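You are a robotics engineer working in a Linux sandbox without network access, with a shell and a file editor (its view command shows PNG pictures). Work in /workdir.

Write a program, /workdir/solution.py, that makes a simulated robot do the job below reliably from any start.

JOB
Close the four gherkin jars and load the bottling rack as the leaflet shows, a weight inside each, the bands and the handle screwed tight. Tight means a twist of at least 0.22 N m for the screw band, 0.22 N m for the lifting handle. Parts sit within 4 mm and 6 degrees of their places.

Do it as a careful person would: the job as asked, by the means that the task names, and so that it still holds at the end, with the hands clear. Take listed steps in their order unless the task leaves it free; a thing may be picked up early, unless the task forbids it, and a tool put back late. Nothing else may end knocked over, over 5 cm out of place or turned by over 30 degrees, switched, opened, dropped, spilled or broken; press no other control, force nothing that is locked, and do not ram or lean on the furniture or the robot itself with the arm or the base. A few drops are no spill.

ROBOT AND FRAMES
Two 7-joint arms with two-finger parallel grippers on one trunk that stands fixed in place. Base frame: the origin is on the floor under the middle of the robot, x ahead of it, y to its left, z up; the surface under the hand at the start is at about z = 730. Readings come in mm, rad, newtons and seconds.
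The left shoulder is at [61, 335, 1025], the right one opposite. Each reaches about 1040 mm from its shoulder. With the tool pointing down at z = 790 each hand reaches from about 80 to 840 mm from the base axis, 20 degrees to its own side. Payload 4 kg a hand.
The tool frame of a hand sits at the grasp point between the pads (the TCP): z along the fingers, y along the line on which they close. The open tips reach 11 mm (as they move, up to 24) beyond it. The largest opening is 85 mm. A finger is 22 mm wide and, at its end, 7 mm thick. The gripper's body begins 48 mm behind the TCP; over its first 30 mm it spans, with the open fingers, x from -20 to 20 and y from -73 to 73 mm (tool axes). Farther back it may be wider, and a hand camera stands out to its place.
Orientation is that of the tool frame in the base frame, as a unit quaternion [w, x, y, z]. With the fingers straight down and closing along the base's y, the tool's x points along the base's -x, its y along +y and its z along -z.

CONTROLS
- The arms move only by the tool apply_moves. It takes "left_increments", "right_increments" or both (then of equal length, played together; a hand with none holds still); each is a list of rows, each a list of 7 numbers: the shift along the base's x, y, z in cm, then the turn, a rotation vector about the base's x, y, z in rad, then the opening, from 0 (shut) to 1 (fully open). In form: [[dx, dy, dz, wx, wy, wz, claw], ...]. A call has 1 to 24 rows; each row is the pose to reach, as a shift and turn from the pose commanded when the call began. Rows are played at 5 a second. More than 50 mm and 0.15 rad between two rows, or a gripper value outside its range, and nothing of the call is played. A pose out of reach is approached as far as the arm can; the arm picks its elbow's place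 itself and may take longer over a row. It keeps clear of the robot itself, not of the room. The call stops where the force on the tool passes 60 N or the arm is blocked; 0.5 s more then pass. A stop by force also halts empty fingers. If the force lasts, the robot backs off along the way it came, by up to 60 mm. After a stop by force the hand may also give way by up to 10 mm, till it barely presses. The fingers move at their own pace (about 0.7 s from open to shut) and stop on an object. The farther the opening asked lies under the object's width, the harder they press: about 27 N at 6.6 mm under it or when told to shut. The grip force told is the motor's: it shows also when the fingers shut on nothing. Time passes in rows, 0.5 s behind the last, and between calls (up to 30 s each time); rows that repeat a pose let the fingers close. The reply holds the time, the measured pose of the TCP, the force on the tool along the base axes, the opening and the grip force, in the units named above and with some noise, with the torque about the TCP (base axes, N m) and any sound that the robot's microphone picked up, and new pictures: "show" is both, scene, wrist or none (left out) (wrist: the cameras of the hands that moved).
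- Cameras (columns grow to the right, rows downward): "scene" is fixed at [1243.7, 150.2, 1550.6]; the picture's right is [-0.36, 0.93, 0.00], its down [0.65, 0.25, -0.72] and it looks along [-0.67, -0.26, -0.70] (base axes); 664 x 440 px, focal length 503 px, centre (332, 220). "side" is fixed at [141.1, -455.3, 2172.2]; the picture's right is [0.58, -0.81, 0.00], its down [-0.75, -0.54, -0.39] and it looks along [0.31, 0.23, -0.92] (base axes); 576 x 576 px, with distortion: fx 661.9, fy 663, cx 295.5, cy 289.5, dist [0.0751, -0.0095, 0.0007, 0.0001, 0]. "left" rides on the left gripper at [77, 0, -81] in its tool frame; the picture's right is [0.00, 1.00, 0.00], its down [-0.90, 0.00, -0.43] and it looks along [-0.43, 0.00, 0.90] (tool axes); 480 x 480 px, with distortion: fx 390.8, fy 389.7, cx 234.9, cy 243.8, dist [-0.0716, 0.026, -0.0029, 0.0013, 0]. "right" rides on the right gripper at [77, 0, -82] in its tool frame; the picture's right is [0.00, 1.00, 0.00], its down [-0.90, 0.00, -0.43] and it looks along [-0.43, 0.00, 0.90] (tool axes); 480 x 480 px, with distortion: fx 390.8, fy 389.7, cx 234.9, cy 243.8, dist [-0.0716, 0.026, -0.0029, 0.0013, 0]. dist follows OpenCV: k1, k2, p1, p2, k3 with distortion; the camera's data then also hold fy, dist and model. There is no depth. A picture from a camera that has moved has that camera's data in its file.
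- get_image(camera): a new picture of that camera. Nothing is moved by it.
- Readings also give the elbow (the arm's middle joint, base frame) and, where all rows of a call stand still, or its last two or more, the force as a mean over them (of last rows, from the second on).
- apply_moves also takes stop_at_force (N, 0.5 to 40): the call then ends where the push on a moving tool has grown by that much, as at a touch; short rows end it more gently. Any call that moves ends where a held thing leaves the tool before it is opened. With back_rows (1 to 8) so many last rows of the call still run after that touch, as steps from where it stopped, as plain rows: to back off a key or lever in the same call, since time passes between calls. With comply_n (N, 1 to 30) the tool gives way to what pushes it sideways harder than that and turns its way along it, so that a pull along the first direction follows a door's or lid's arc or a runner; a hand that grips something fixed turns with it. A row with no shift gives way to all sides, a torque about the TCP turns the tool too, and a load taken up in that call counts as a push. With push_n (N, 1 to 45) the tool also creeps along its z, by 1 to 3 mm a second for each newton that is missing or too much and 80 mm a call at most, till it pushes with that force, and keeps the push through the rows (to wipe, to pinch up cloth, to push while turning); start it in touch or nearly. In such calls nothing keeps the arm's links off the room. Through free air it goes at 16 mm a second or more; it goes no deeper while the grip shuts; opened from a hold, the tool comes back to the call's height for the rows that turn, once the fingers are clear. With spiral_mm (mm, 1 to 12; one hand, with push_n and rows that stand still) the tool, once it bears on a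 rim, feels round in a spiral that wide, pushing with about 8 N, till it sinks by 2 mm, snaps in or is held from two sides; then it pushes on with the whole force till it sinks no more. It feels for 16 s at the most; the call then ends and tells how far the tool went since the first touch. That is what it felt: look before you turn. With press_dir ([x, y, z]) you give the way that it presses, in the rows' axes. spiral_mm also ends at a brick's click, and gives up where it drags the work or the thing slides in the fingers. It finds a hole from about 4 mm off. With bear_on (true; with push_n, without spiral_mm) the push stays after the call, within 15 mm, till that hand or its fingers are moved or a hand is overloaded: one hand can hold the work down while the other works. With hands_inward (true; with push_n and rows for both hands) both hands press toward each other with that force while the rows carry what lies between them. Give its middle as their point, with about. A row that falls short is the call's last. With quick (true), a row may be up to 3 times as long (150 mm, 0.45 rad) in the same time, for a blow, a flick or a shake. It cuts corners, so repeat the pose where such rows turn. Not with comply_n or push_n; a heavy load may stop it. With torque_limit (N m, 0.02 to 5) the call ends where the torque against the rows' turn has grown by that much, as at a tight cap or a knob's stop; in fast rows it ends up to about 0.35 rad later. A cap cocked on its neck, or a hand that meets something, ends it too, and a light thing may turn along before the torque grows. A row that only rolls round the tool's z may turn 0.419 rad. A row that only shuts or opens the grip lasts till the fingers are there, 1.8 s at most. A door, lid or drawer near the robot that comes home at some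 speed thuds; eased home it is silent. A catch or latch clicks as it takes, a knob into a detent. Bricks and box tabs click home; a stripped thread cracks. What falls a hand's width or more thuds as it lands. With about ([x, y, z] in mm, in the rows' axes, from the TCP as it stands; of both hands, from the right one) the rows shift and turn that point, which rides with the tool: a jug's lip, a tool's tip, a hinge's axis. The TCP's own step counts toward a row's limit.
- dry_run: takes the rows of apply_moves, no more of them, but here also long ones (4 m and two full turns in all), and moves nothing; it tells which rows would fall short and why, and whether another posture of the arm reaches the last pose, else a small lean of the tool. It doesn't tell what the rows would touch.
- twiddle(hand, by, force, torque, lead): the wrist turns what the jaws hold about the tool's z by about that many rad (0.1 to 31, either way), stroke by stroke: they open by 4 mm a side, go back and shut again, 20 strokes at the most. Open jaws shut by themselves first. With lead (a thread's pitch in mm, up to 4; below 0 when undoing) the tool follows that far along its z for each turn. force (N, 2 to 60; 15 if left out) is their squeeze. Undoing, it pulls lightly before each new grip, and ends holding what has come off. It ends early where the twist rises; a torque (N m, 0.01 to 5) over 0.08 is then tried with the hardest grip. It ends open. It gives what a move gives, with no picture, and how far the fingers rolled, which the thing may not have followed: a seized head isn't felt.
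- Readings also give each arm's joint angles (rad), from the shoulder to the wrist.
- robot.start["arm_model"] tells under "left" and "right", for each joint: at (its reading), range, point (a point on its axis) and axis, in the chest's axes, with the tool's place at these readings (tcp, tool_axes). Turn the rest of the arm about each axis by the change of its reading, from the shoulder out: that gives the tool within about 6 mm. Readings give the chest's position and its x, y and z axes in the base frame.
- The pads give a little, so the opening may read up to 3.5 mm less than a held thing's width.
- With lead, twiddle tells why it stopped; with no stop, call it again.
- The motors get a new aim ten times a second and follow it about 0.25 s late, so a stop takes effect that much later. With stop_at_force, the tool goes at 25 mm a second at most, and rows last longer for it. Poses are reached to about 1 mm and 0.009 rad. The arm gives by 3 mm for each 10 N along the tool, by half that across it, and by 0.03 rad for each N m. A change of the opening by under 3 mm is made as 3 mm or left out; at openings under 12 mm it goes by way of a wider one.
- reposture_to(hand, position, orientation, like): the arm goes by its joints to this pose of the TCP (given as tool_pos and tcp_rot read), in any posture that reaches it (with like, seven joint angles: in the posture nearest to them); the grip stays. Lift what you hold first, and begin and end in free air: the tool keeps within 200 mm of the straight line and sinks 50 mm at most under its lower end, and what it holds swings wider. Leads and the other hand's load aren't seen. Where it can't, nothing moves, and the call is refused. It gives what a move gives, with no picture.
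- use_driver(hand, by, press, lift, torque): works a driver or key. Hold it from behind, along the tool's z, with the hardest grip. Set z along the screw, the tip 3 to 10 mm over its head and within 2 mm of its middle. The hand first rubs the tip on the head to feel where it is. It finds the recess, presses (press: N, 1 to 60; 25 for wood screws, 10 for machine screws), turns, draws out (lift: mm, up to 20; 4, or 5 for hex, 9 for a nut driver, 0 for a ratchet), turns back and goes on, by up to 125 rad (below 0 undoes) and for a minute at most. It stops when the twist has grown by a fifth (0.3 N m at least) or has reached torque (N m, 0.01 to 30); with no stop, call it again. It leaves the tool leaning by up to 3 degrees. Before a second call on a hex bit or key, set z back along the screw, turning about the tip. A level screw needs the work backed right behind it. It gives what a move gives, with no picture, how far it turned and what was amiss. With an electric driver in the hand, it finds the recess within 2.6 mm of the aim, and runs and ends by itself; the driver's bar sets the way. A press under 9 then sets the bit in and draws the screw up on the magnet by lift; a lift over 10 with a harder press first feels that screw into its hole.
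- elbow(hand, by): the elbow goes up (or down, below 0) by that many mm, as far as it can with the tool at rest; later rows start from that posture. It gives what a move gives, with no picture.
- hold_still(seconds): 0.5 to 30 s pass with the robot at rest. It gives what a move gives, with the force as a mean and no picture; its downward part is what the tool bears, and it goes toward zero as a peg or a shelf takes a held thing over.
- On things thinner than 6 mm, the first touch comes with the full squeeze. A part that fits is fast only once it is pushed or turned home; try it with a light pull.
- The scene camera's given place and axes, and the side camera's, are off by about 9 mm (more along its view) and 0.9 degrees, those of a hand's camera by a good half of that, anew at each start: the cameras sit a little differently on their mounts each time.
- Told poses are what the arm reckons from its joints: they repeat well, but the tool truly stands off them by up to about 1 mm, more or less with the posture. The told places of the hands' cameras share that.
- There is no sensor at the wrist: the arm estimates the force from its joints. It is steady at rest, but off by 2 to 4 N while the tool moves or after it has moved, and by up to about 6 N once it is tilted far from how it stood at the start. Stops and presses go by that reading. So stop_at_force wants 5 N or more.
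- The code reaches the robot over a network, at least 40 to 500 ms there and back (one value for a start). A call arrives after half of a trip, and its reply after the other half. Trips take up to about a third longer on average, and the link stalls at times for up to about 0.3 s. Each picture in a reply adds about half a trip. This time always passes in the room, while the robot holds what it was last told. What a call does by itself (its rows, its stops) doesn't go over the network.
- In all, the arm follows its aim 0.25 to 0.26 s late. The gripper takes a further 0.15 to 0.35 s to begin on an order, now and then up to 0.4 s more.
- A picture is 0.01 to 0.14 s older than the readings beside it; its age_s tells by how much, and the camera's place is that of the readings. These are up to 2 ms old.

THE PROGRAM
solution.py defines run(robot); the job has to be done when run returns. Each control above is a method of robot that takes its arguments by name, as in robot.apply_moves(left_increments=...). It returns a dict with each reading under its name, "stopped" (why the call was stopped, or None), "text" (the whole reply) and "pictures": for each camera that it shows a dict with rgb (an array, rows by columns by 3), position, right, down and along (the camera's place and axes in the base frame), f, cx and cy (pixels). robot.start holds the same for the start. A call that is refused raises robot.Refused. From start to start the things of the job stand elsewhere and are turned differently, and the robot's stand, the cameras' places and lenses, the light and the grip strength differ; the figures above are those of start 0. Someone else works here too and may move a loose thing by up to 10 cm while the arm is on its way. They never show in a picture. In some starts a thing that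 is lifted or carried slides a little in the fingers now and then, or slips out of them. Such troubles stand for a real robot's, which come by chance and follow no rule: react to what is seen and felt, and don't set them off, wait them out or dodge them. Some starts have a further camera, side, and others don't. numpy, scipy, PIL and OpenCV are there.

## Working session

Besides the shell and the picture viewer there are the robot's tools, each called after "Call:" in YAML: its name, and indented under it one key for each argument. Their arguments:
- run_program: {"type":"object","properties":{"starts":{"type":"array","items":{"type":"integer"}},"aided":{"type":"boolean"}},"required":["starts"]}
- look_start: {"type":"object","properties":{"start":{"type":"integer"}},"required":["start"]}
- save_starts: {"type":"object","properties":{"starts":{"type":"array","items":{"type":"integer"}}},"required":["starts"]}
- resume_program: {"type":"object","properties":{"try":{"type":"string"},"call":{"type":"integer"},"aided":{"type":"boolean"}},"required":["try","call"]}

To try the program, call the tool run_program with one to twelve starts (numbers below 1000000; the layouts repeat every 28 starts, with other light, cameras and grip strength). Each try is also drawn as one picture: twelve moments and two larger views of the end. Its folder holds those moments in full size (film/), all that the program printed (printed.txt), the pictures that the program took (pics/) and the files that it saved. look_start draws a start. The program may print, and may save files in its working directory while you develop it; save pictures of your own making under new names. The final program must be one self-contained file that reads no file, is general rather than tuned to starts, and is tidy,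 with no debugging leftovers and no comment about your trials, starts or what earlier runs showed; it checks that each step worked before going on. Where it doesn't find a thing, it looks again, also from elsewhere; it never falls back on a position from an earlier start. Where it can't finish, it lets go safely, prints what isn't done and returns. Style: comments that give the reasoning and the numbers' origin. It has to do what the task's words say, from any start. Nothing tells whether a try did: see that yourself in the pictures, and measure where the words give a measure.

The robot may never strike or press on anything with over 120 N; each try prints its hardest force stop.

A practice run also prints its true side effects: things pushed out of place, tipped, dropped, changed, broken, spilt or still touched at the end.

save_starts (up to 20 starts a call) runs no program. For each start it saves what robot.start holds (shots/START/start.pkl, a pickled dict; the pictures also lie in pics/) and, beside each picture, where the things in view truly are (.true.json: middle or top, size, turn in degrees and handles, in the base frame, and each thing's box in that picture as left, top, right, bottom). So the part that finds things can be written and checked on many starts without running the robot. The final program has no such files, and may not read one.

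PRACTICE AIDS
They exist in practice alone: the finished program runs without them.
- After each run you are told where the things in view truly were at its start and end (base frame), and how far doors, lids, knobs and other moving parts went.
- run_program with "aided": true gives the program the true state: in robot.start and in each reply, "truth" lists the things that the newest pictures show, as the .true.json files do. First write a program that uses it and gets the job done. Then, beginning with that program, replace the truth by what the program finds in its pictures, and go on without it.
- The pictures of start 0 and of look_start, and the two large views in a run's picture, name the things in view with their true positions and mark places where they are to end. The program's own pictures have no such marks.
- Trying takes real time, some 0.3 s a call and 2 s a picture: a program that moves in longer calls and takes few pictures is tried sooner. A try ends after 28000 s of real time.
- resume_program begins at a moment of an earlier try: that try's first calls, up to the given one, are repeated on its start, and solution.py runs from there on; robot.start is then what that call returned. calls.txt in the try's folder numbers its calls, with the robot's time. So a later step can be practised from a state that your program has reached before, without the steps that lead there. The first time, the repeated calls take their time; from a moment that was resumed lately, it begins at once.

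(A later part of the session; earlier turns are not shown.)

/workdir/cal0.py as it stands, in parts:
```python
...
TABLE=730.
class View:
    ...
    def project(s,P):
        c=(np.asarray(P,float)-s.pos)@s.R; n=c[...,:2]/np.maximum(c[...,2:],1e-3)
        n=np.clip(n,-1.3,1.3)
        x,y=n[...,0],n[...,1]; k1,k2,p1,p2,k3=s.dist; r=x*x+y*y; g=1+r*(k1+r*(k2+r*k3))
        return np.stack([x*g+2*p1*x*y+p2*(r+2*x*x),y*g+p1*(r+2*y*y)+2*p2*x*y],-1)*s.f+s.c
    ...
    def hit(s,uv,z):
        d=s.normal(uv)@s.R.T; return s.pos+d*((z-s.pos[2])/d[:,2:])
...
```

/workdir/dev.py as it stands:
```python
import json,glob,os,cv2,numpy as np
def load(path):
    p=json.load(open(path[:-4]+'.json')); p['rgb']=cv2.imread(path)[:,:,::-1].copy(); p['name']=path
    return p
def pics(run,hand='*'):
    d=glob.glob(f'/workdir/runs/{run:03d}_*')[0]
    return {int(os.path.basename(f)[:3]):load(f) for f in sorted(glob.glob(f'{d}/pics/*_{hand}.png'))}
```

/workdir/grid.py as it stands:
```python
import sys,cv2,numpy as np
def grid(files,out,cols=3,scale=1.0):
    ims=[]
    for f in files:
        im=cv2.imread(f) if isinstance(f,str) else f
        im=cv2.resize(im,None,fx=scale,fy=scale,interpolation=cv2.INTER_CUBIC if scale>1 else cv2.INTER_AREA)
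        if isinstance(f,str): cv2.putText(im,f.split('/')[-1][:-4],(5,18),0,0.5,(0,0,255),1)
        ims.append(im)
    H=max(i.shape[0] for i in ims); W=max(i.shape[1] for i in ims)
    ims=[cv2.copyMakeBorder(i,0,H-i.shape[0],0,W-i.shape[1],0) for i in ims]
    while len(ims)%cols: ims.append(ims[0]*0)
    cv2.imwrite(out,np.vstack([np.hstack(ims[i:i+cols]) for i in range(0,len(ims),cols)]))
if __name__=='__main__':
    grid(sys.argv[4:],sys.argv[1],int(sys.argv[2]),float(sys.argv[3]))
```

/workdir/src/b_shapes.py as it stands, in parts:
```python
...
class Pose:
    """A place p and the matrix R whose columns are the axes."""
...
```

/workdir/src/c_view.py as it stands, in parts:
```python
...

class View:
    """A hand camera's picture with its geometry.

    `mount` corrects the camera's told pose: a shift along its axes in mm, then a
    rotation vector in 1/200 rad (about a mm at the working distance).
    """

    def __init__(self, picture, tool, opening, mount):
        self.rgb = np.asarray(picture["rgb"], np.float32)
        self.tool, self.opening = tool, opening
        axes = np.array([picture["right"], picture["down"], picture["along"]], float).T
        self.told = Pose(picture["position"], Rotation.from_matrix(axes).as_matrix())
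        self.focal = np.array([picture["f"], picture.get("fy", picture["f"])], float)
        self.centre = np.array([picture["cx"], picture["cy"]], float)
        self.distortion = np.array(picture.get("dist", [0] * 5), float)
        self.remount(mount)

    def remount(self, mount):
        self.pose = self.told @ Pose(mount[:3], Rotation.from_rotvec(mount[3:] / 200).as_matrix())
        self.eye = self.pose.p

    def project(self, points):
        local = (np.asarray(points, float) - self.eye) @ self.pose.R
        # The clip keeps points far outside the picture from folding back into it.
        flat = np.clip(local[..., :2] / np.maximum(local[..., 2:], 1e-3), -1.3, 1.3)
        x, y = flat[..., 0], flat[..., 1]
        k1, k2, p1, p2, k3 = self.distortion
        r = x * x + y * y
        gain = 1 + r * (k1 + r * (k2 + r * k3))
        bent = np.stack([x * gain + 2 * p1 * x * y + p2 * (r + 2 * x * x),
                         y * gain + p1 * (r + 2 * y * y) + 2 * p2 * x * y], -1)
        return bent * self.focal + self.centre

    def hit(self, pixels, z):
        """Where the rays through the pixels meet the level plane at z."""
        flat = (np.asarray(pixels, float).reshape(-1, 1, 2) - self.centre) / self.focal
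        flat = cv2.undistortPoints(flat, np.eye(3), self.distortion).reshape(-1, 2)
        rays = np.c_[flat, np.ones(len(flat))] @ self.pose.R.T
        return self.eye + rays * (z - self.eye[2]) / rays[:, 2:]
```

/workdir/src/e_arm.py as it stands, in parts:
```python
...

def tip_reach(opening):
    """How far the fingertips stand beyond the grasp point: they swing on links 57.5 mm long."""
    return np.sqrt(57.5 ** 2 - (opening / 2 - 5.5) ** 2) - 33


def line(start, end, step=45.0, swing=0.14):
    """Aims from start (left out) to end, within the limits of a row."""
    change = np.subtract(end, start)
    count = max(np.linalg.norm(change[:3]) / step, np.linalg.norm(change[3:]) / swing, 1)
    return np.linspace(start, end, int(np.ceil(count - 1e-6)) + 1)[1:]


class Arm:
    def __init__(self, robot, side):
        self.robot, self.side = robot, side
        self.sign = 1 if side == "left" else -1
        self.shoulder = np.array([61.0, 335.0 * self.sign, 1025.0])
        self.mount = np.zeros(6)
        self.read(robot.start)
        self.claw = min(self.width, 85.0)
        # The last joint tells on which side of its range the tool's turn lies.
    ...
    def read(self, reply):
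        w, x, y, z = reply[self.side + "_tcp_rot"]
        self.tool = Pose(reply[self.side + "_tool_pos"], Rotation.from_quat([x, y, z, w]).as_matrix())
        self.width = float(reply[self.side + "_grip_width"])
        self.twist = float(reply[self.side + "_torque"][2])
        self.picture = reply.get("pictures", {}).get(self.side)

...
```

View /workdir/pics/g.png

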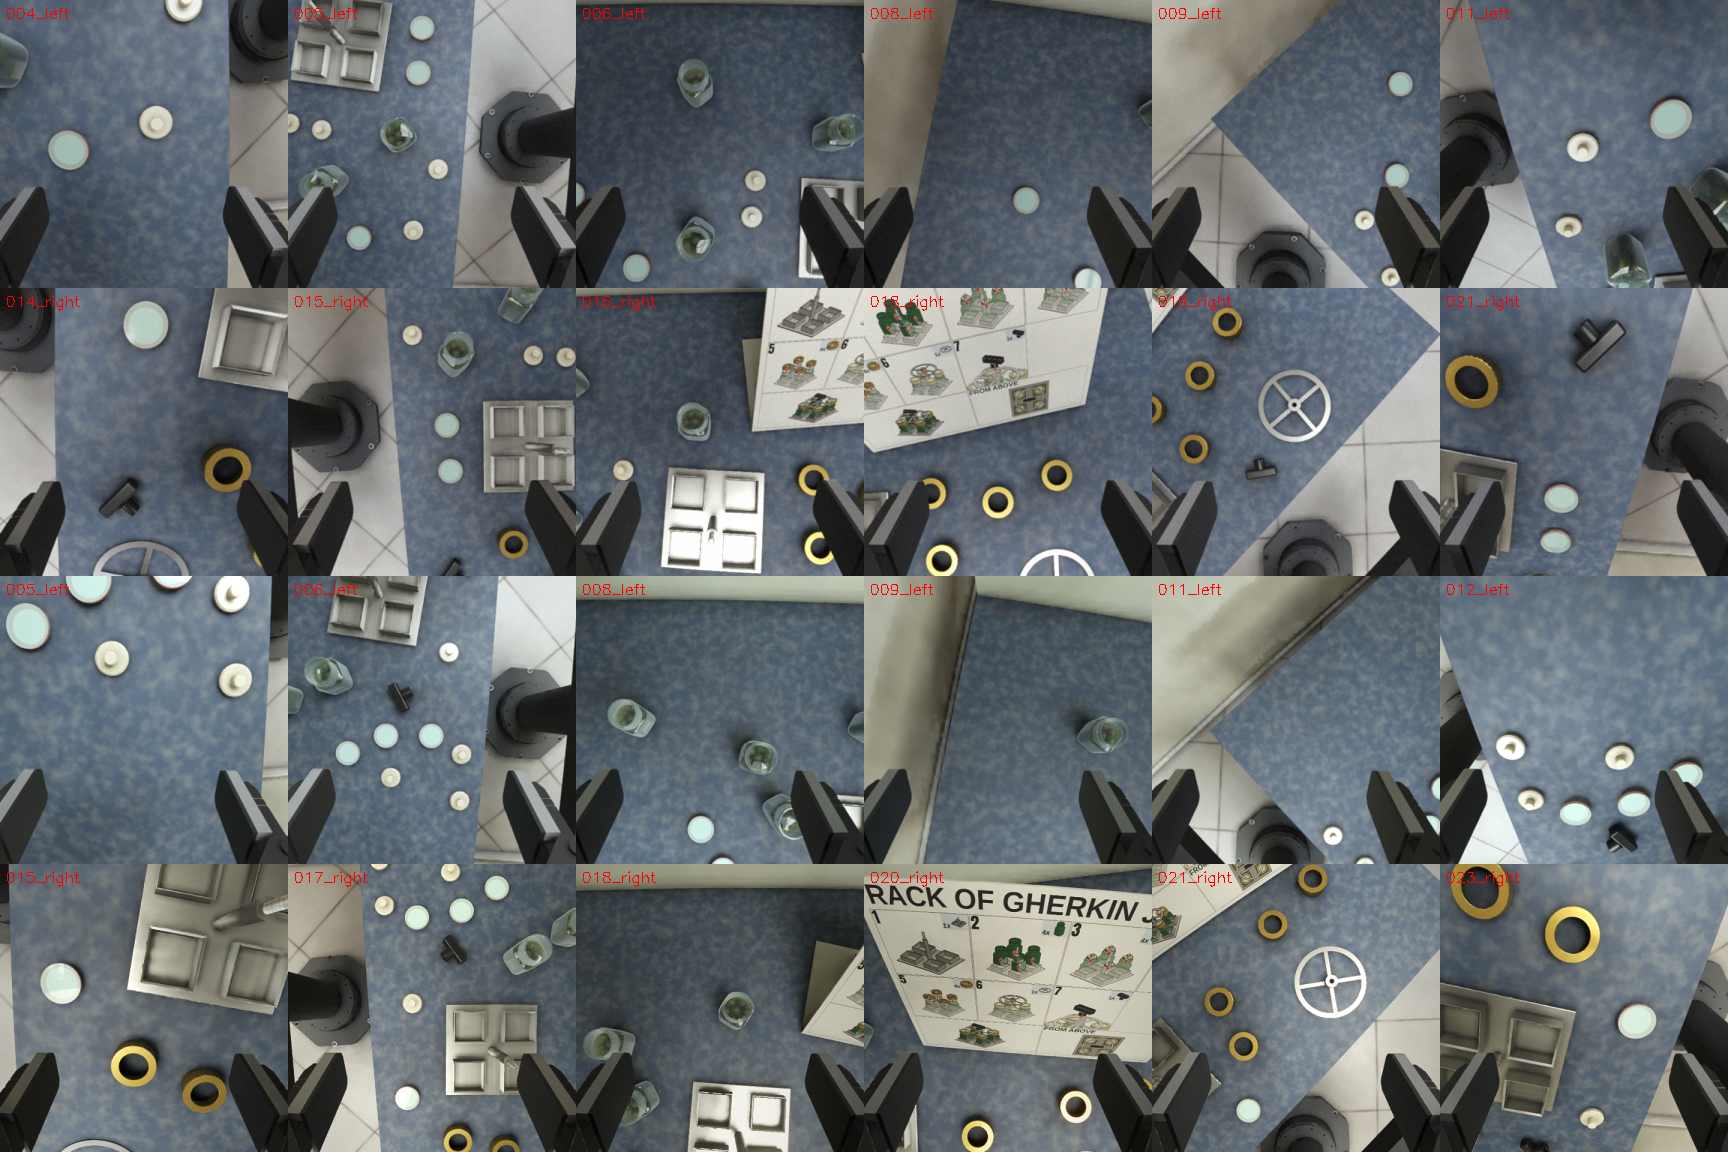

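```bash
cd /workdir; cat > src/d_calibrate.py <<'EOF'


def table_pattern(view, corner, size):
    """The table's fine pattern as seen from straight above, a pixel a mm, and where it is seen."""
    grid = np.mgrid[:size, :size][::-1].transpose(1, 2, 0) + corner
    pixels = view.project(np.dstack([grid, np.full((size, size), TABLE)])).astype(np.float32)
    seen = cv2.erode(view.table.astype(np.uint8), np.ones((9, 9)), borderValue=0)
    seen = cv2.remap(seen.astype(np.float32), pixels, None, cv2.INTER_NEAREST)
    shade = cv2.GaussianBlur(np.log(view.rgb[..., 0] + view.rgb[..., 1] + 5), (0, 0), 0.8)
    shade = cv2.remap(shade, pixels, None, cv2.INTER_LINEAR) * seen
    fine, broad = (cv2.GaussianBlur(shade, (0, 0), s) / (cv2.GaussianBlur(seen, (0, 0), s) + 1e-4) for s in (1, 6))
    return (fine - broad) * seen, seen


def match_patches(first, second, reach, half=22):
    """Places in the first pattern, and the places within reach where the second shows the same."""
    shared = cv2.blur(first[1] * second[1], (2 * half + 1, 2 * half + 1)) > 0.9
    wide, found = half + reach, []
    for row, col in itertools.product(range(wide, len(shared) - wide, 30), repeat=2):
        if not shared[row, col]:
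            continue
        fit = cv2.matchTemplate(second[0][row - wide:row + wide + 1, col - wide:col + wide + 1],
                                first[0][row - half:row + half + 1, col - half:col + half + 1], cv2.TM_CCOEFF_NORMED)
        _, best, _, (u, v) = cv2.minMaxLoc(fit)
        if best > 0.7 and 0 < min(u, v) and max(u, v) < 2 * reach:
            # The top of a parabola through the neighbours gives the fraction of a pixel.
            du, dv = ((b - a) / (2 * (2 * best - a - b) + 1e-9) for a, _, b in (fit[v, u - 1:u + 2], fit[v - 1:v + 2, u]))
            found.append([col, row, col + u - reach + du, row + v - reach + dv])
    return np.array(found).reshape(-1, 4)


def calibrate(views):
    """The mount with which all of a hand camera's pictures put the table's pattern in the same place.

    Also returns how far the pictures still disagree, in mm.
    """
    size, mount = 720, np.zeros(6)
    corner = np.mean([view.hit(view.centre, TABLE)[0, :2] for view in views], 0) - size / 2

    def on_table(places):
        return np.c_[places + corner, np.full(len(places), TABLE)]

    def misses(trial):
        for view in views:
            view.remount(trial)
        # The last term holds the mount faintly to the told one.
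        return np.concatenate([(a.hit(p, TABLE) - b.hit(q, TABLE))[:, :2].ravel() for a, b, p, q in pairs]
                              + [0.02 * trial])

    for reach in (28, 4):
        pairs = []
        for view in views:
            view.remount(mount)
        patterns = [table_pattern(view, corner, size) for view in views]
        for (a, first), (b, second) in itertools.combinations(zip(views, patterns), 2):
            found = match_patches(first, second, reach)
            if len(found):
                pairs.append((a, b, a.project(on_table(found[:, :2])), b.project(on_table(found[:, 2:]))))
        if len(pairs) < 4:
            return mount, np.inf
        mount = optimize.least_squares(misses, mount, loss="soft_l1", f_scale=0.4).x
    return mount, float(np.median(np.abs(misses(mount))))
EOF
cat > lab.py <<'EOF'
"""dev helper: loads src/*.py into one namespace"""
import glob,pickle,json,os,sys,time
import numpy as np, cv2
ns={}
for f in sorted(glob.glob('/workdir/src/[a-y]_*.py')): exec(compile(open(f).read(),f,'exec'),ns)
globals().update({k:v for k,v in ns.items() if not k.startswith('__')})
import grid
def truth(s):
    th={}
    for f in glob.glob(f'/workdir/shots/{s%28}/pics/*.true.json'):
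        for t in json.load(open(f))['things']: th[(t['name'],tuple(t['centre']))]=t
    return list(th.values())
SS=[1,2,3,7,12,14,17,23,25,6,9,13]
def survey_views(s,side,mount=None):
    d=pickle.load(open(f'/workdir/runs/013_start{s}/survey.pkl','rb'))
    return [View(p,Pose(a,R),w,np.zeros(6) if mount is None else mount) for p,a,R,w in d[side]]
EOF
cat > /tmp/c.py <<'EOF'
import sys; sys.path.insert(0,'/workdir')
from lab import *
import cal0
M={}
for s in SS:
    for side in ('left','right'):
        vs=survey_views(s,side)
        for v in vs:
            a=cv2.GaussianBlur(v.rgb,(0,0),1.5)+4; b=np.log(a[...,2]/a[...,0]); ref=np.percentile(b[:300],80); L=a.sum(2)
            m=b>ref*0.45; Lm=np.median(L[m]); v.table=m&(L>.55*Lm)&(L<1.6*Lm)&(a[...,2]>a[...,1])
        t=time.process_time(); m,e=calibrate(vs); t=time.process_time()-t
        m2,e2=calibrate(vs[1:4]+vs[6:]) 
        M[s,side]=m; print(s,side,np.round(m,2),round(e,2),round(t,1),np.round(m2-m,2))
pickle.dump(M,open('/workdir/mounts.pkl','wb'))
EOF
python3 /tmp/c.py
```

```text
1 left [-0.07  2.88 -1.34  0.68  0.77 -0.26] 0.19 0.9 [ 0.07 -2.88  1.34 -0.68 -0.77  0.26]
1 right [ 0.09  0.88  8.79 -0.87  1.52  1.3 ] 0.15 0.7 [-0.09 -0.88 -8.79  0.87 -1.52 -1.3 ]
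2 left [-3.03 -1.98 -9.69 -0.54 -1.74 -0.45] 0.24 1.0 [ 1.05 -0.34  1.05 -0.24 -0.63  0.11]
2 right [ -6.87   0.23 -16.14  -1.62  -0.72  -0.35] 0.25 0.8 [ 6.87 -0.23 16.14  1.62  0.72  0.35]
3 left [ 1.86  3.09  5.8  -0.35  1.26  0.67] 0.21 1.0 [-0.07  0.4  -0.31  0.35  0.05  0.05]
3 right [-4.23 -0.01  5.14 -0.69 -0.81  1.21] 0.21 0.9 [ 4.23  0.01 -5.14  0.69  0.81 -1.21]
7 left [-1.73  0.45  3.    1.08 -0.22  1.13] 0.3 0.9 [ 1.73 -0.45 -3.   -1.08  0.22 -1.13]
7 right [-0.37 -1.92  2.44 -0.24  1.02 -1.39] 0.3 0.9 [-1.   -0.36  0.95 -0.22  0.6   0.08]
12 left [0. 0. 0. 0. 0. 0.] inf 0.3 [0. 0. 0. 0. 0. 0.]
12 right [3.56 4.36 1.93 1.73 1.82 0.31] 0.24 0.9 [-3.56 -4.36 -1.93 -1.73 -1.82 -0.31]
14 left [-0.72 -2.69  1.5  -0.18  0.82  1.35] 0.16 0.8 [ 0.72  2.69 -1.5   0.18 -0.82 -1.35]
14 right [-1.65 -5.73  5.18 -0.39  0.46  1.57] 0.25 0.9 [-1.26 -0.16 -0.14 -0.1   0.81  0.57]
17 left [  3.24   4.34 -10.81   1.52   1.46   0.67] 0.2 0.8 [ 1.62 -0.14  1.16 -0.04 -1.   -0.26]
17 right [-0.66  1.14 -4.06  1.4   0.46 -1.71] 0.23 1.0 [ 0.36 -0.13 -0.02 -0.07 -0.17 -0.24]
23 left [-0.51  3.21 -2.08  0.06 -2.33 -0.49] 0.23 0.8 [ 0.51 -3.21  2.08 -0.06  2.33  0.49]
23 right [ 0.08  2.87 -6.76 -0.21 -1.31  2.4 ] 0.31 0.9 [ 2.04  0.42 -0.84  0.29 -1.25 -0.92]
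25 left [ 4.1  -1.64  2.13 -1.63  1.31 -1.8 ] 0.31 1.1 [ 0.54  0.31  0.08  0.2  -0.38  0.01]
25 right [-1.07  1.48  3.1  -0.82 -0.42 -0.98] 0.12 0.7 [ 1.07 -1.48 -3.1   0.82  0.42  0.98]
6 left [ 1.12 -1.32 -4.72 -0.44  0.59 -0.02] 0.17 0.9 [-0.14  0.02 -0.18  0.07  0.09 -0.02]
6 right [-2.68  4.36  5.05  0.52  0.25  1.21] 0.21 1.0 [ 0.6  -0.46 -0.05 -0.31 -0.43 -0.2 ]
9 left [ 4.29 -2.88 -2.02  0.67  1.33  0.99] 0.34 1.1 [ 0.89  1.18 -0.1   0.71 -0.5  -0.15]
9 right [-6.26 -0.12 -5.14  0.99  1.   -1.1 ] 0.2 1.0 [-0.2   0.11  0.27  0.06  0.15 -0.19]
13 left [-0.01 -1.13  3.3  -0.38  0.04  1.37] 0.22 0.9 [-0.91 -0.24 -0.6  -0.07  0.53  0.38]
13 right [-5.14  0.26  0.91 -0.7   0.18  0.41] 0.18 0.8 [ 5.14 -0.26 -0.91  0.7  -0.18 -0.41]
```

```bash
cd /workdir; cat > /tmp/c.py <<'EOF'
import sys; sys.path.insert(0,'/workdir')
from lab import *
vs=survey_views(12,'left')
ims=[]
for v in vs:
    a=cv2.GaussianBlur(v.rgb,(0,0),1.5)+4; b=np.log(a[...,2]/a[...,0]); ref=np.percentile(b[:300],80); L=a.sum(2)
    m=b>ref*0.45; Lm=np.median(L[m]); v.table=m&(L>.55*Lm)&(L<1.6*Lm)&(a[...,2]>a[...,1])
corner = np.mean([view.hit(view.centre, TABLE)[0, :2] for view in vs], 0) - 360
for v in vs[:4]: ims.append(v.rgb[:,:,::-1].astype(np.uint8))
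for v in vs[:4]:
    p,s=table_pattern(v,corner,720); ims.append(cv2.resize(cv2.cvtColor(np.clip(128+p*1200-60*(1-s),0,255).astype(np.uint8),cv2.COLOR_GRAY2BGR),(480,480)))
grid.grid(ims,'pics/g.png',4,0.85)
EOF
python3 /tmp/c.py
```

```text
(no output)
```

View /workdir/pics/g.png

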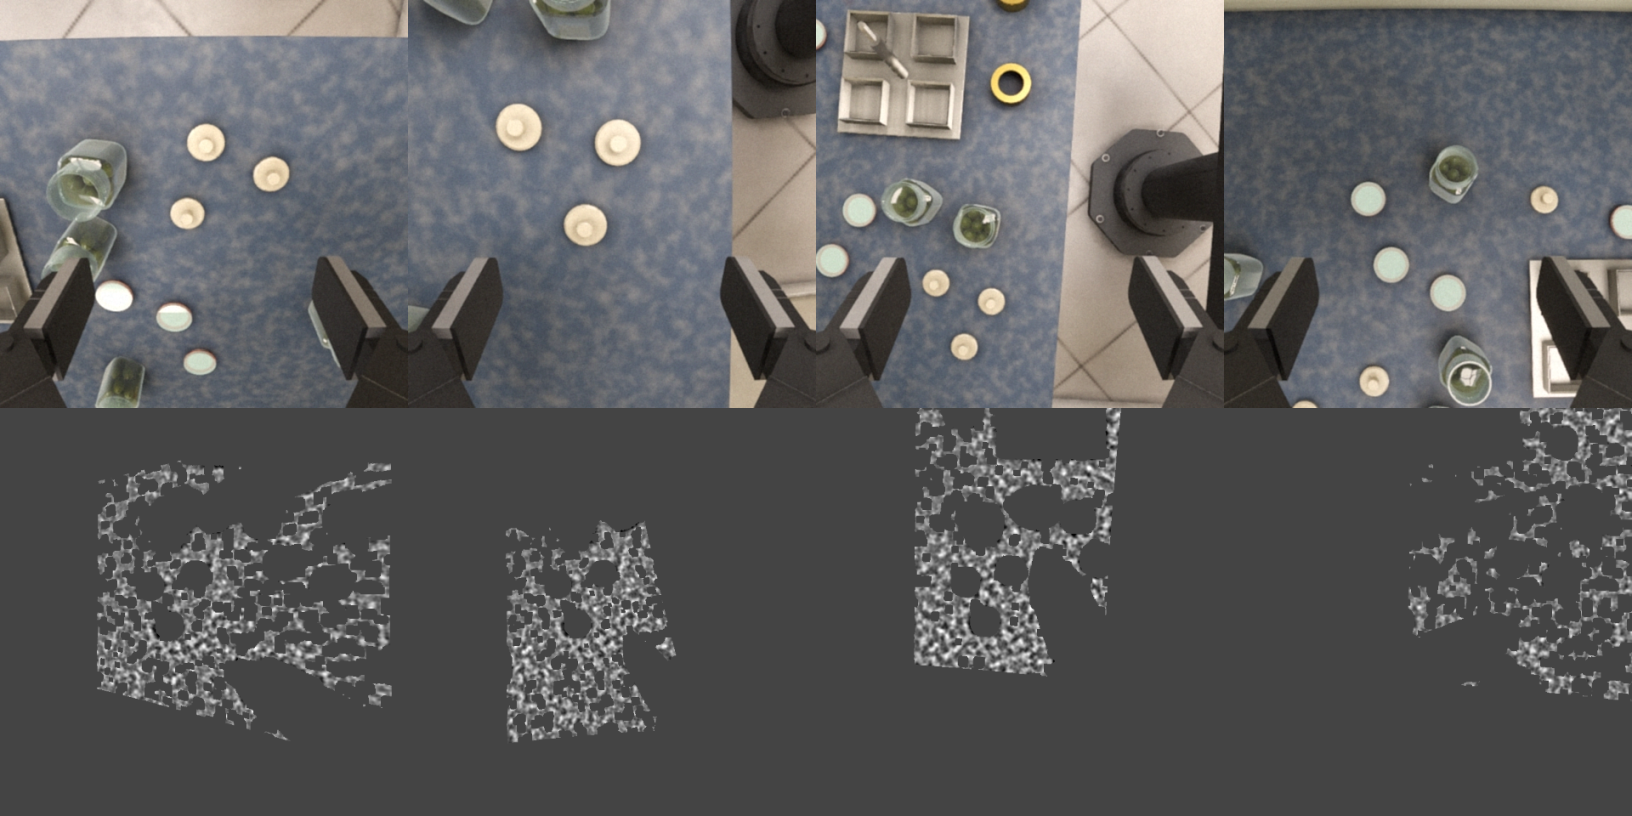

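```bash
cd /workdir; cat > /tmp/c.py <<'EOF'
import sys; sys.path.insert(0,'/workdir')
from lab import *
M=pickle.load(open('mounts.pkl','rb'))
rng=np.random.default_rng(0)
S={}
def feat(v):
    a=np.log(cv2.GaussianBlur(v.rgb,(0,0),1.5)+4)
    return np.dstack([a[...,2]-a[...,0],a[...,1]-(a[...,0]+a[...,2])/2,a.mean(2)])
def samp(v,F,P):
    uv=v.project(P); ok=(uv>3).all(1)&(uv<476).all(1)&((uv[:,1]<290)|(abs(uv[:,0]-235)<110))
    uv=uv[ok].round().astype(int); return F[uv[:,1],uv[:,0]]
def ann(c,r0,r1,z,n=40):
    a=rng.uniform(0,6.3,n); r=np.sqrt(rng.uniform(r0*r0,r1*r1,n)); return np.c_[c[0]+r*np.cos(a),c[1]+r*np.sin(a),np.full(n,730.+z)]
for s in SS:
    T=truth(s)
    for side in ('left','right'):
        if not M[s,side].any(): continue
        vs=survey_views(s,side,M[s,side]); Fs=[feat(v) for v in vs]
        P=np.c_[rng.uniform(450,750,4000),rng.uniform(-500,500,4000),np.full(4000,730.)]
        ref=np.median(np.vstack([samp(v,F,P) for v,F in zip(vs,Fs)]),0)
        Ls=[]
        for v,F in zip(vs,Fs):
            near=np.hypot(F[...,0]-ref[0],2*(F[...,1]-ref[1]))<0.12; L=np.median(F[...,2][near]); Ls.append(L)
            F=F-[ref[0],ref[1],L]
            far=np.array([min(np.hypot(*(p[:2]-t['centre'][:2]))-t['size'][0]*.7 for t in T)>45 and p[1]>0 for p in P[:600]])
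            S.setdefault('table',[]).append(samp(v,F,P[:600][far]))
            S.setdefault('finger',[]).append(F[400:470:10,20:80:10].reshape(-1,3))
            for t in T:
                c=t['centre']; n=t['name'].split()[-1]
                Q={'band':ann(c,20,25,22),'lid':ann(c,0,15,12),'weight':ann(c,0,15,8),'jar':ann(c,0,20,50),'ring':ann(c,64,68,3),'rack':ann(c,20,80,10)}[n]
                S.setdefault(n,[]).append(samp(v,F,Q))
                if n=='jar': S.setdefault('neck',[]).append(samp(v,F,ann(c,18,22,88)))
                if n in('band','jar'): S.setdefault('shadow',[]).append(samp(v,F,ann(c,35,42,0))[:0 if n=='jar' else 99])
        print(s,side,np.round(ref,2),np.round(Ls,2))
ims=[]
for n,l in S.items():
    a=np.vstack(l); print(n,len(a),[list(np.round(np.percentile(a[:,k],[1,10,50,90,99]),2)) for k in range(3)].__str__().replace('np.float64','').replace('np.float32','').replace('(','').replace(')',''))
EOF
python3 /tmp/c.py
```

```text
1 left [ 0.17 -0.    4.67] [4.65 4.61 4.68 4.39 4.42 4.53 4.77]
1 right [ 0.14 -0.01  4.52] [4.39 4.51 4.53 4.36 4.65 4.66 4.5 ]
2 left [0.26 0.01 4.73] [4.59 4.69 4.7  4.5  4.56 4.68 4.72]
2 right [ 0.14 -0.    4.67] [4.57 4.62 4.66 4.45 4.79 4.77 4.61]
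3 left [ 0.23 -0.01  4.65] [4.57 4.64 4.63 4.35 4.4  4.63 4.69]
3 right [ 0.2  -0.01  4.62] [4.55 4.64 4.57 4.41 4.62 4.72 4.65]
7 left [0.18 0.01 4.88] [4.92 4.94 4.81 4.61 4.71 4.78 4.97]
7 right [0.19 0.   4.81] [4.84 4.9  4.83 4.6  4.85 4.9  4.91]
12 right [ 0.18 -0.    4.65] [4.51 4.66 4.68 4.49 4.66 4.65 4.61]
14 left [0.14 0.01 4.86] [4.75 4.78 4.91 4.59 4.56 4.6  4.95]
14 right [0.17 0.   4.91] [4.84 4.87 4.83 4.61 4.93 4.97 4.88]
17 left [ 0.14 -0.01  4.67] [4.45 4.66 4.67 4.38 4.39 4.54 4.67]
17 right [0.25 0.   4.6 ] [4.54 4.56 4.48 4.46 4.57 4.74 4.58]
23 left [ 0.17 -0.    4.9 ] [4.69 4.94 4.91 4.46 4.5  4.67 5.02]
23 right [0.17 0.01 4.96] [4.95 4.92 4.96 4.74 4.76 4.84 4.91]
25 left [0.23 0.02 4.75] [4.72 4.78 4.71 4.61 4.55 4.76 4.84]
25 right [0.12 0.02 4.67] [4.72 4.72 4.71 4.37 4.63 4.81 4.74]
6 left [ 0.28 -0.02  4.77] [4.63 4.76 4.75 4.56 4.63 4.7  4.78]
6 right [ 0.31 -0.02  4.74] [4.67 4.74 4.75 4.61 4.66 4.81 4.68]
9 left [ 0.22 -0.01  4.71] [4.58 4.76 4.7  4.54 4.53 4.76 4.74]
9 right [ 0.23 -0.01  4.72] [4.64 4.72 4.77 4.42 4.74 4.82 4.75]
13 left [0.19 0.   4.71] [4.58 4.72 4.79 4.58 4.45 4.59 4.71]
13 right [ 0.11 -0.01  4.63] [4.59 4.55 4.59 4.43 4.63 4.72 4.62]
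table 3023 [[-0.23, -0.05, 0.02, 0.08, 0.12], [-0.01, -0.01, 0.0, 0.01, 0.02], [-0.35, -0.13, 0.03, 0.23, 0.52]]
finger 6762 [[-0.35, -0.3, -0.21, -0.12, 0.07], [-0.01, 0.0, 0.02, 0.04, 0.07], [-1.85, -1.31, -0.97, -0.03, 0.65]]
rack 1748 [[-0.37, -0.31, -0.27, -0.19, -0.14], [-0.0, 0.02, 0.03, 0.05, 0.06], [-0.56, -0.16, 0.28, 0.88, 1.14]]
jar 4566 [[-0.49, -0.4, -0.23, -0.12, -0.09], [0.03, 0.06, 0.11, 0.19, 0.24], [-0.68, -0.4, -0.02, 0.39, 0.74]]
neck 3865 [[-0.39, -0.28, -0.15, -0.06, 0.01], [0.04, 0.05, 0.08, 0.14, 0.19], [-0.4, -0.11, 0.18, 0.46, 0.67]]
shadow 3344 [[-1.13, -0.35, 0.01, 0.08, 0.12], [-0.02, -0.01, -0.0, 0.06, 0.29], [-0.52, -0.31, -0.1, 0.15, 0.54]]
weight 7306 [[-0.47, -0.4, -0.33, -0.24, -0.17], [-0.01, 0.03, 0.05, 0.06, 0.08], [0.13, 0.45, 0.63, 0.78, 0.94]]
lid 6964 [[-0.23, -0.15, -0.12, -0.09, -0.08], [0.01, 0.06, 0.09, 0.11, 0.12], [0.42, 0.49, 0.63, 0.78, 0.95]]
ring 1125 [[-0.29, -0.25, -0.2, -0.14, -0.12], [-0.02, 0.0, 0.02, 0.03, 0.04], [0.1, 0.23, 0.52, 0.83, 1.01]]
band 3031 [[-1.24, -1.16, -0.99, -0.54, -0.23], [0.04, 0.14, 0.26, 0.3, 0.32], [-0.33, -0.12, 0.2, 0.7, 1.09]]
```

```bash
cd /workdir; cat > /tmp/c.py <<'EOF'
import sys; sys.path.insert(0,'/workdir')
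from lab import *
v=survey_views(3,'left')[1]
print(v.rgb[100:140,100:140].mean((0,1)), cv2.imread('runs/013_start3/pics/004_left.png')[100:140,100:140].mean((0,1))[::-1])
v=survey_views(12,'left')[1]
print(v.rgb[300:340,100:140].mean((0,1)),v.rgb[200:240,50:90].mean((0,1)))
EOF
python3 /tmp/c.py
```

```text
[ 92.78438 104.1075  119.05375] [ 92.784375 104.1075   119.05375 ]
[77.6375  82.24625 89.57562] [109.86875  115.679375 126.29625 ]
```

```bash
cd /workdir; python3 - <<'EOF'
s=open('src/c_view.py').read()
s=s.replace('''        self.remount(mount)

    def remount''','''        self.remount(mount)
        logs = np.log(cv2.GaussianBlur(self.rgb, (0, 0), 1.5) + 4)
        red, green, blue = logs.transpose(2, 0, 1)
        self.tone = np.dstack([blue - red, green - (red + blue) / 2, logs.mean(2)])
        # Products of the slopes of log colour give an edge's strength across any direction.
        logs = np.log(cv2.GaussianBlur(self.rgb, (0, 0), 0.9) + 0.6 * np.median(self.rgb) + 1)
        across, down = cv2.Sobel(logs, -1, 1, 0) / 8, cv2.Sobel(logs, -1, 0, 1) / 8
        self.slopes = np.dstack([(across * across).sum(2), 2 * (across * down).sum(2), (down * down).sum(2)])
        self.open = self.past_fingers()
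        self.colours = {}

    def past_fingers(self):
        """The pixels that the hand's own fingers don't cover."""
        free = np.ones(self.rgb.shape[:2], np.uint8)
        for side in (-1, 1):
            for box in finger_boxes(self.opening):
                corners = np.array(list(itertools.product(*box))) * (1, side, 1)
                outline = cv2.convexHull(self.project(self.tool(corners)).round().astype(np.int32))
                cv2.fillConvexPoly(free, outline, 0)
        return cv2.erode(free, np.ones((5, 5)), borderValue=0).astype(np.float32)

    def sort_colours(self, cast):
        """Sorts the pixels by how they differ from the table, whose blueness and greenness are `cast`.

        The table is a greyish blue: plain grey is about 0.25 less blue, in log colour.
        """
        blueness, greenness = (self.tone[..., :2] - cast).transpose(2, 0, 1)
        table = (blueness > -0.11) & (np.abs(greenness) < 0.035) & (self.open > 0)
        light = self.tone[..., 2] - np.median(self.tone[..., 2][table] if table.any() else self.tone[..., 2])
        table &= np.abs(light - 0.05) < 0.65
        table = cv2.medianBlur(table.astype(np.uint8), 5) > 0
        gold = blueness < -0.52
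        other = ~table & ~gold
        masks = {"table": table, "gold": gold, "pale": other & (light > 0.3),
                 "green": other & (greenness > 0.05) & (light < 0.45),
                 "grey": other & (greenness < 0.065), "dark": other & (greenness < 0.065) & (light < 0.1)}
        self.colours = {name: mask.astype(np.float32) for name, mask in masks.items()}

    def remount''')
s=s.replace('''class View:''','''def tip_reach(opening):
    """How far the fingertips stand beyond the grasp point: they swing on links 57.5 mm long."""
    return np.sqrt(57.5 ** 2 - (opening / 2 - 5.5) ** 2) - 33


def finger_boxes(opening):
    """One finger as boxes in the tool's frame (tip, pad, knuckle, links), each as its x, y and z spans."""
    face, tip = opening / 2, tip_reach(opening)
    return [((-11, 11), (face, face + 7), (tip - 6, tip)),
            ((-11, 11), (face, face + 13), (tip - 38, tip - 6)),
            ((-14, 14), (face + 4, face + 24), (tip - 45, tip - 28)),
            ((-19, 19), (face + 4, face + 33), (-46, tip - 40))]


def sample(image, pixels):
    """The image's values at a 2-d array of pixels; zero outside it."""
    return cv2.remap(image, np.asarray(pixels, np.float32), None, cv2.INTER_LINEAR)


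class View:''')
s+='''
    def edge_strength(self, pixels, normals):
        """From 0 to 1, for rows of pixels and each row's direction; a slope of 6 % a pixel counts half."""
        weights = np.c_[normals[:, 0] ** 2, normals[:, 0] * normals[:, 1], normals[:, 1] ** 2]
        slope = np.sqrt(np.maximum((sample(self.slopes, pixels) * weights[:, None]).sum(2), 0))
        return slope / (slope + 0.06)


def table_cast(views):
    """The table's blueness and greenness in this camera: it fills most of the area in front of the robot."""
    grid = np.dstack([*np.mgrid[450:750:8, -500:500:8], np.full((38, 125), TABLE)])
    tones = [sample(view.tone, view.project(grid))[sample(view.open, view.project(grid)) == 1] for view in views]
    return np.median(np.vstack(tones), 0)[:2]
'''
open('src/c_view.py','w').write(s)
s=open('src/e_arm.py').read()
a=s.index('def tip_reach'); b=s.index('def line(')
s=s[:a]+s[b:]
open('src/e_arm.py','w').write(s)
s=open('src/d_calibrate.py').read()
s=s.replace('''    pixels = view.project(np.dstack([grid, np.full((size, size), TABLE)])).astype(np.float32)
    seen = cv2.erode(view.table.astype(np.uint8), np.ones((9, 9)), borderValue=0)
    seen = cv2.remap(seen.astype(np.float32), pixels, None, cv2.INTER_NEAREST)
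    shade = cv2.GaussianBlur(np.log(view.rgb[..., 0] + view.rgb[..., 1] + 5), (0, 0), 0.8)
    shade = cv2.remap(shade, pixels, None, cv2.INTER_LINEAR) * seen
''','''    pixels = view.project(np.dstack([grid, np.full((size, size), TABLE)]))
    seen = sample(cv2.erode(view.colours["table"], np.ones((9, 9)), borderValue=0), pixels)
    shade = cv2.GaussianBlur(np.log(view.rgb[..., 0] + view.rgb[..., 1] + 5), (0, 0), 0.8)
    shade = sample(shade, pixels) * seen
''')
open('src/d_calibrate.py','w').write(s)
EOF
cat > /tmp/c.py <<'EOF'
import sys; sys.path.insert(0,'/workdir')
from lab import *
M={}; ims=[]
for s in SS:
    for side in ('left','right'):
        vs=survey_views(s,side); cast=table_cast(vs)
        for v in vs: v.sort_colours(cast)
        t=time.process_time(); m,e=calibrate(vs); t=time.process_time()-t
        m2,e2=calibrate(vs[1:4]+vs[6:]) 
        tcp=np.array([0,33,121.]); d=m2-m
        M[s,side]=m,cast; print(s,side,np.round(m,2),round(e,2),round(t,1),'diff at tcp',np.round(d[:3]+np.cross(d[3:]/200,tcp),2))
        if s in (12,25,3):
            for v in (vs[0],vs[2],vs[3]):
                c=v.colours; im=(v.rgb[:,:,::-1]*(0.4+0.6*v.open[...,None])).astype(np.uint8)
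                o=np.dstack([c['grey']*120+c['pale']*130,c['green']*200+c['gold']*200+c['grey']*0+c['pale']*50,c['gold']*250+c['dark']*120+c['pale']*130]).clip(0,255).astype(np.uint8)
                if side=='left' or v is vs[3]: ims+=[im,o*(v.open[...,None]>0)]
pickle.dump(M,open('/workdir/mounts.pkl','wb'))
grid.grid(ims,'pics/g.png',8,0.48)
EOF
python3 /tmp/c.py
```

```text
1 left [-0.14  3.15 -1.5   0.83  0.8  -0.21] 0.19 1.1 diff at tcp [-0.18 -0.45 -0.31]
1 right [ 0.23  0.65  8.82 -0.96  1.46  1.31] 0.19 0.9 diff at tcp [ 0.08  0.49 -0.74]
2 left [-3.01 -1.96 -9.7  -0.53 -1.75 -0.45] 0.24 1.0 diff at tcp [ 0.67 -0.21  0.98]
2 right [ -7.07   0.23 -16.09  -1.64  -0.61  -0.39] 0.24 0.9 diff at tcp [-0.6  -0.2   0.82]
3 left [ 1.83  3.08  5.78 -0.35  1.27  0.68] 0.21 1.2 diff at tcp [ 0.24  0.23 -0.09]
3 right [-4.21 -0.02  5.1  -0.7  -0.82  1.19] 0.22 0.9 diff at tcp [-0.06 -0.14 -0.05]
7 left [-1.74  0.65  2.98  1.19 -0.22  1.07] 0.3 1.0 diff at tcp [ 0.25 -0.17  0.09]
7 right [-0.42 -1.95  2.52 -0.26  1.05 -1.41] 0.31 0.9 diff at tcp [-0.67 -0.2   0.98]
12 left [-0.5   3.31 -9.82 -0.71 -0.64  0.89] 0.19 1.0 diff at tcp [-0.75 -0.07 -0.6 ]
12 right [3.56 4.34 1.89 1.71 1.82 0.28] 0.24 0.9 diff at tcp [ 0.84  0.44 -1.07]
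14 left [-0.62 -2.65  1.46 -0.17  0.76  1.35] 0.18 0.9 diff at tcp [0.32 0.03 0.09]
14 right [-1.68 -5.74  5.17 -0.39  0.46  1.62] 0.24 0.9 diff at tcp [-0.54  0.32 -0.95]
17 left [  3.33   4.25 -10.77   1.48   1.42   0.65] 0.15 1.0 diff at tcp [ 0.69 -0.19  1.02]
17 right [-0.67  1.16 -4.03  1.41  0.47 -1.73] 0.22 0.9 diff at tcp [ 0.25 -0.14  0.1 ]
23 left [-0.67  3.34 -2.12  0.15 -2.26 -0.43] 0.23 1.0 diff at tcp [ 0.23 -0.68  0.17]
23 right [ 0.17  2.97 -6.78 -0.17 -1.35  2.34] 0.33 0.9 diff at tcp [ 0.24  0.27 -0.26]
25 left [ 4.07 -1.66  2.14 -1.64  1.33 -1.78] 0.3 1.2 diff at tcp [0.28 0.18 0.11]
25 right [-1.34  1.42  3.11 -0.85 -0.31 -0.96] 0.16 0.9 diff at tcp [-0.16 -0.07  0.13]
6 left [ 1.12 -1.27 -4.72 -0.42  0.6  -0.01] 0.17 1.0 diff at tcp [-0.14 -0.03 -0.31]
6 right [-2.7   4.37  5.01  0.52  0.26  1.22] 0.21 0.9 diff at tcp [ 0.38 -0.31 -0.01]
9 left [ 4.38 -2.89 -1.98  0.65  1.29  1.02] 0.3 1.0 diff at tcp [ 0.62  0.74 -0.02]
9 right [-6.28 -0.13 -5.1   0.97  1.01 -1.11] 0.2 0.9 diff at tcp [0.08 0.05 0.23]
13 left [-0.09 -0.95  3.13 -0.27  0.07  1.38] 0.22 1.1 diff at tcp [-0.66 -0.24 -0.51]
13 right [-5.28  0.2   0.77 -0.73  0.24  0.41] 0.15 0.8 diff at tcp [-0.07  0.23 -0.38]
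```

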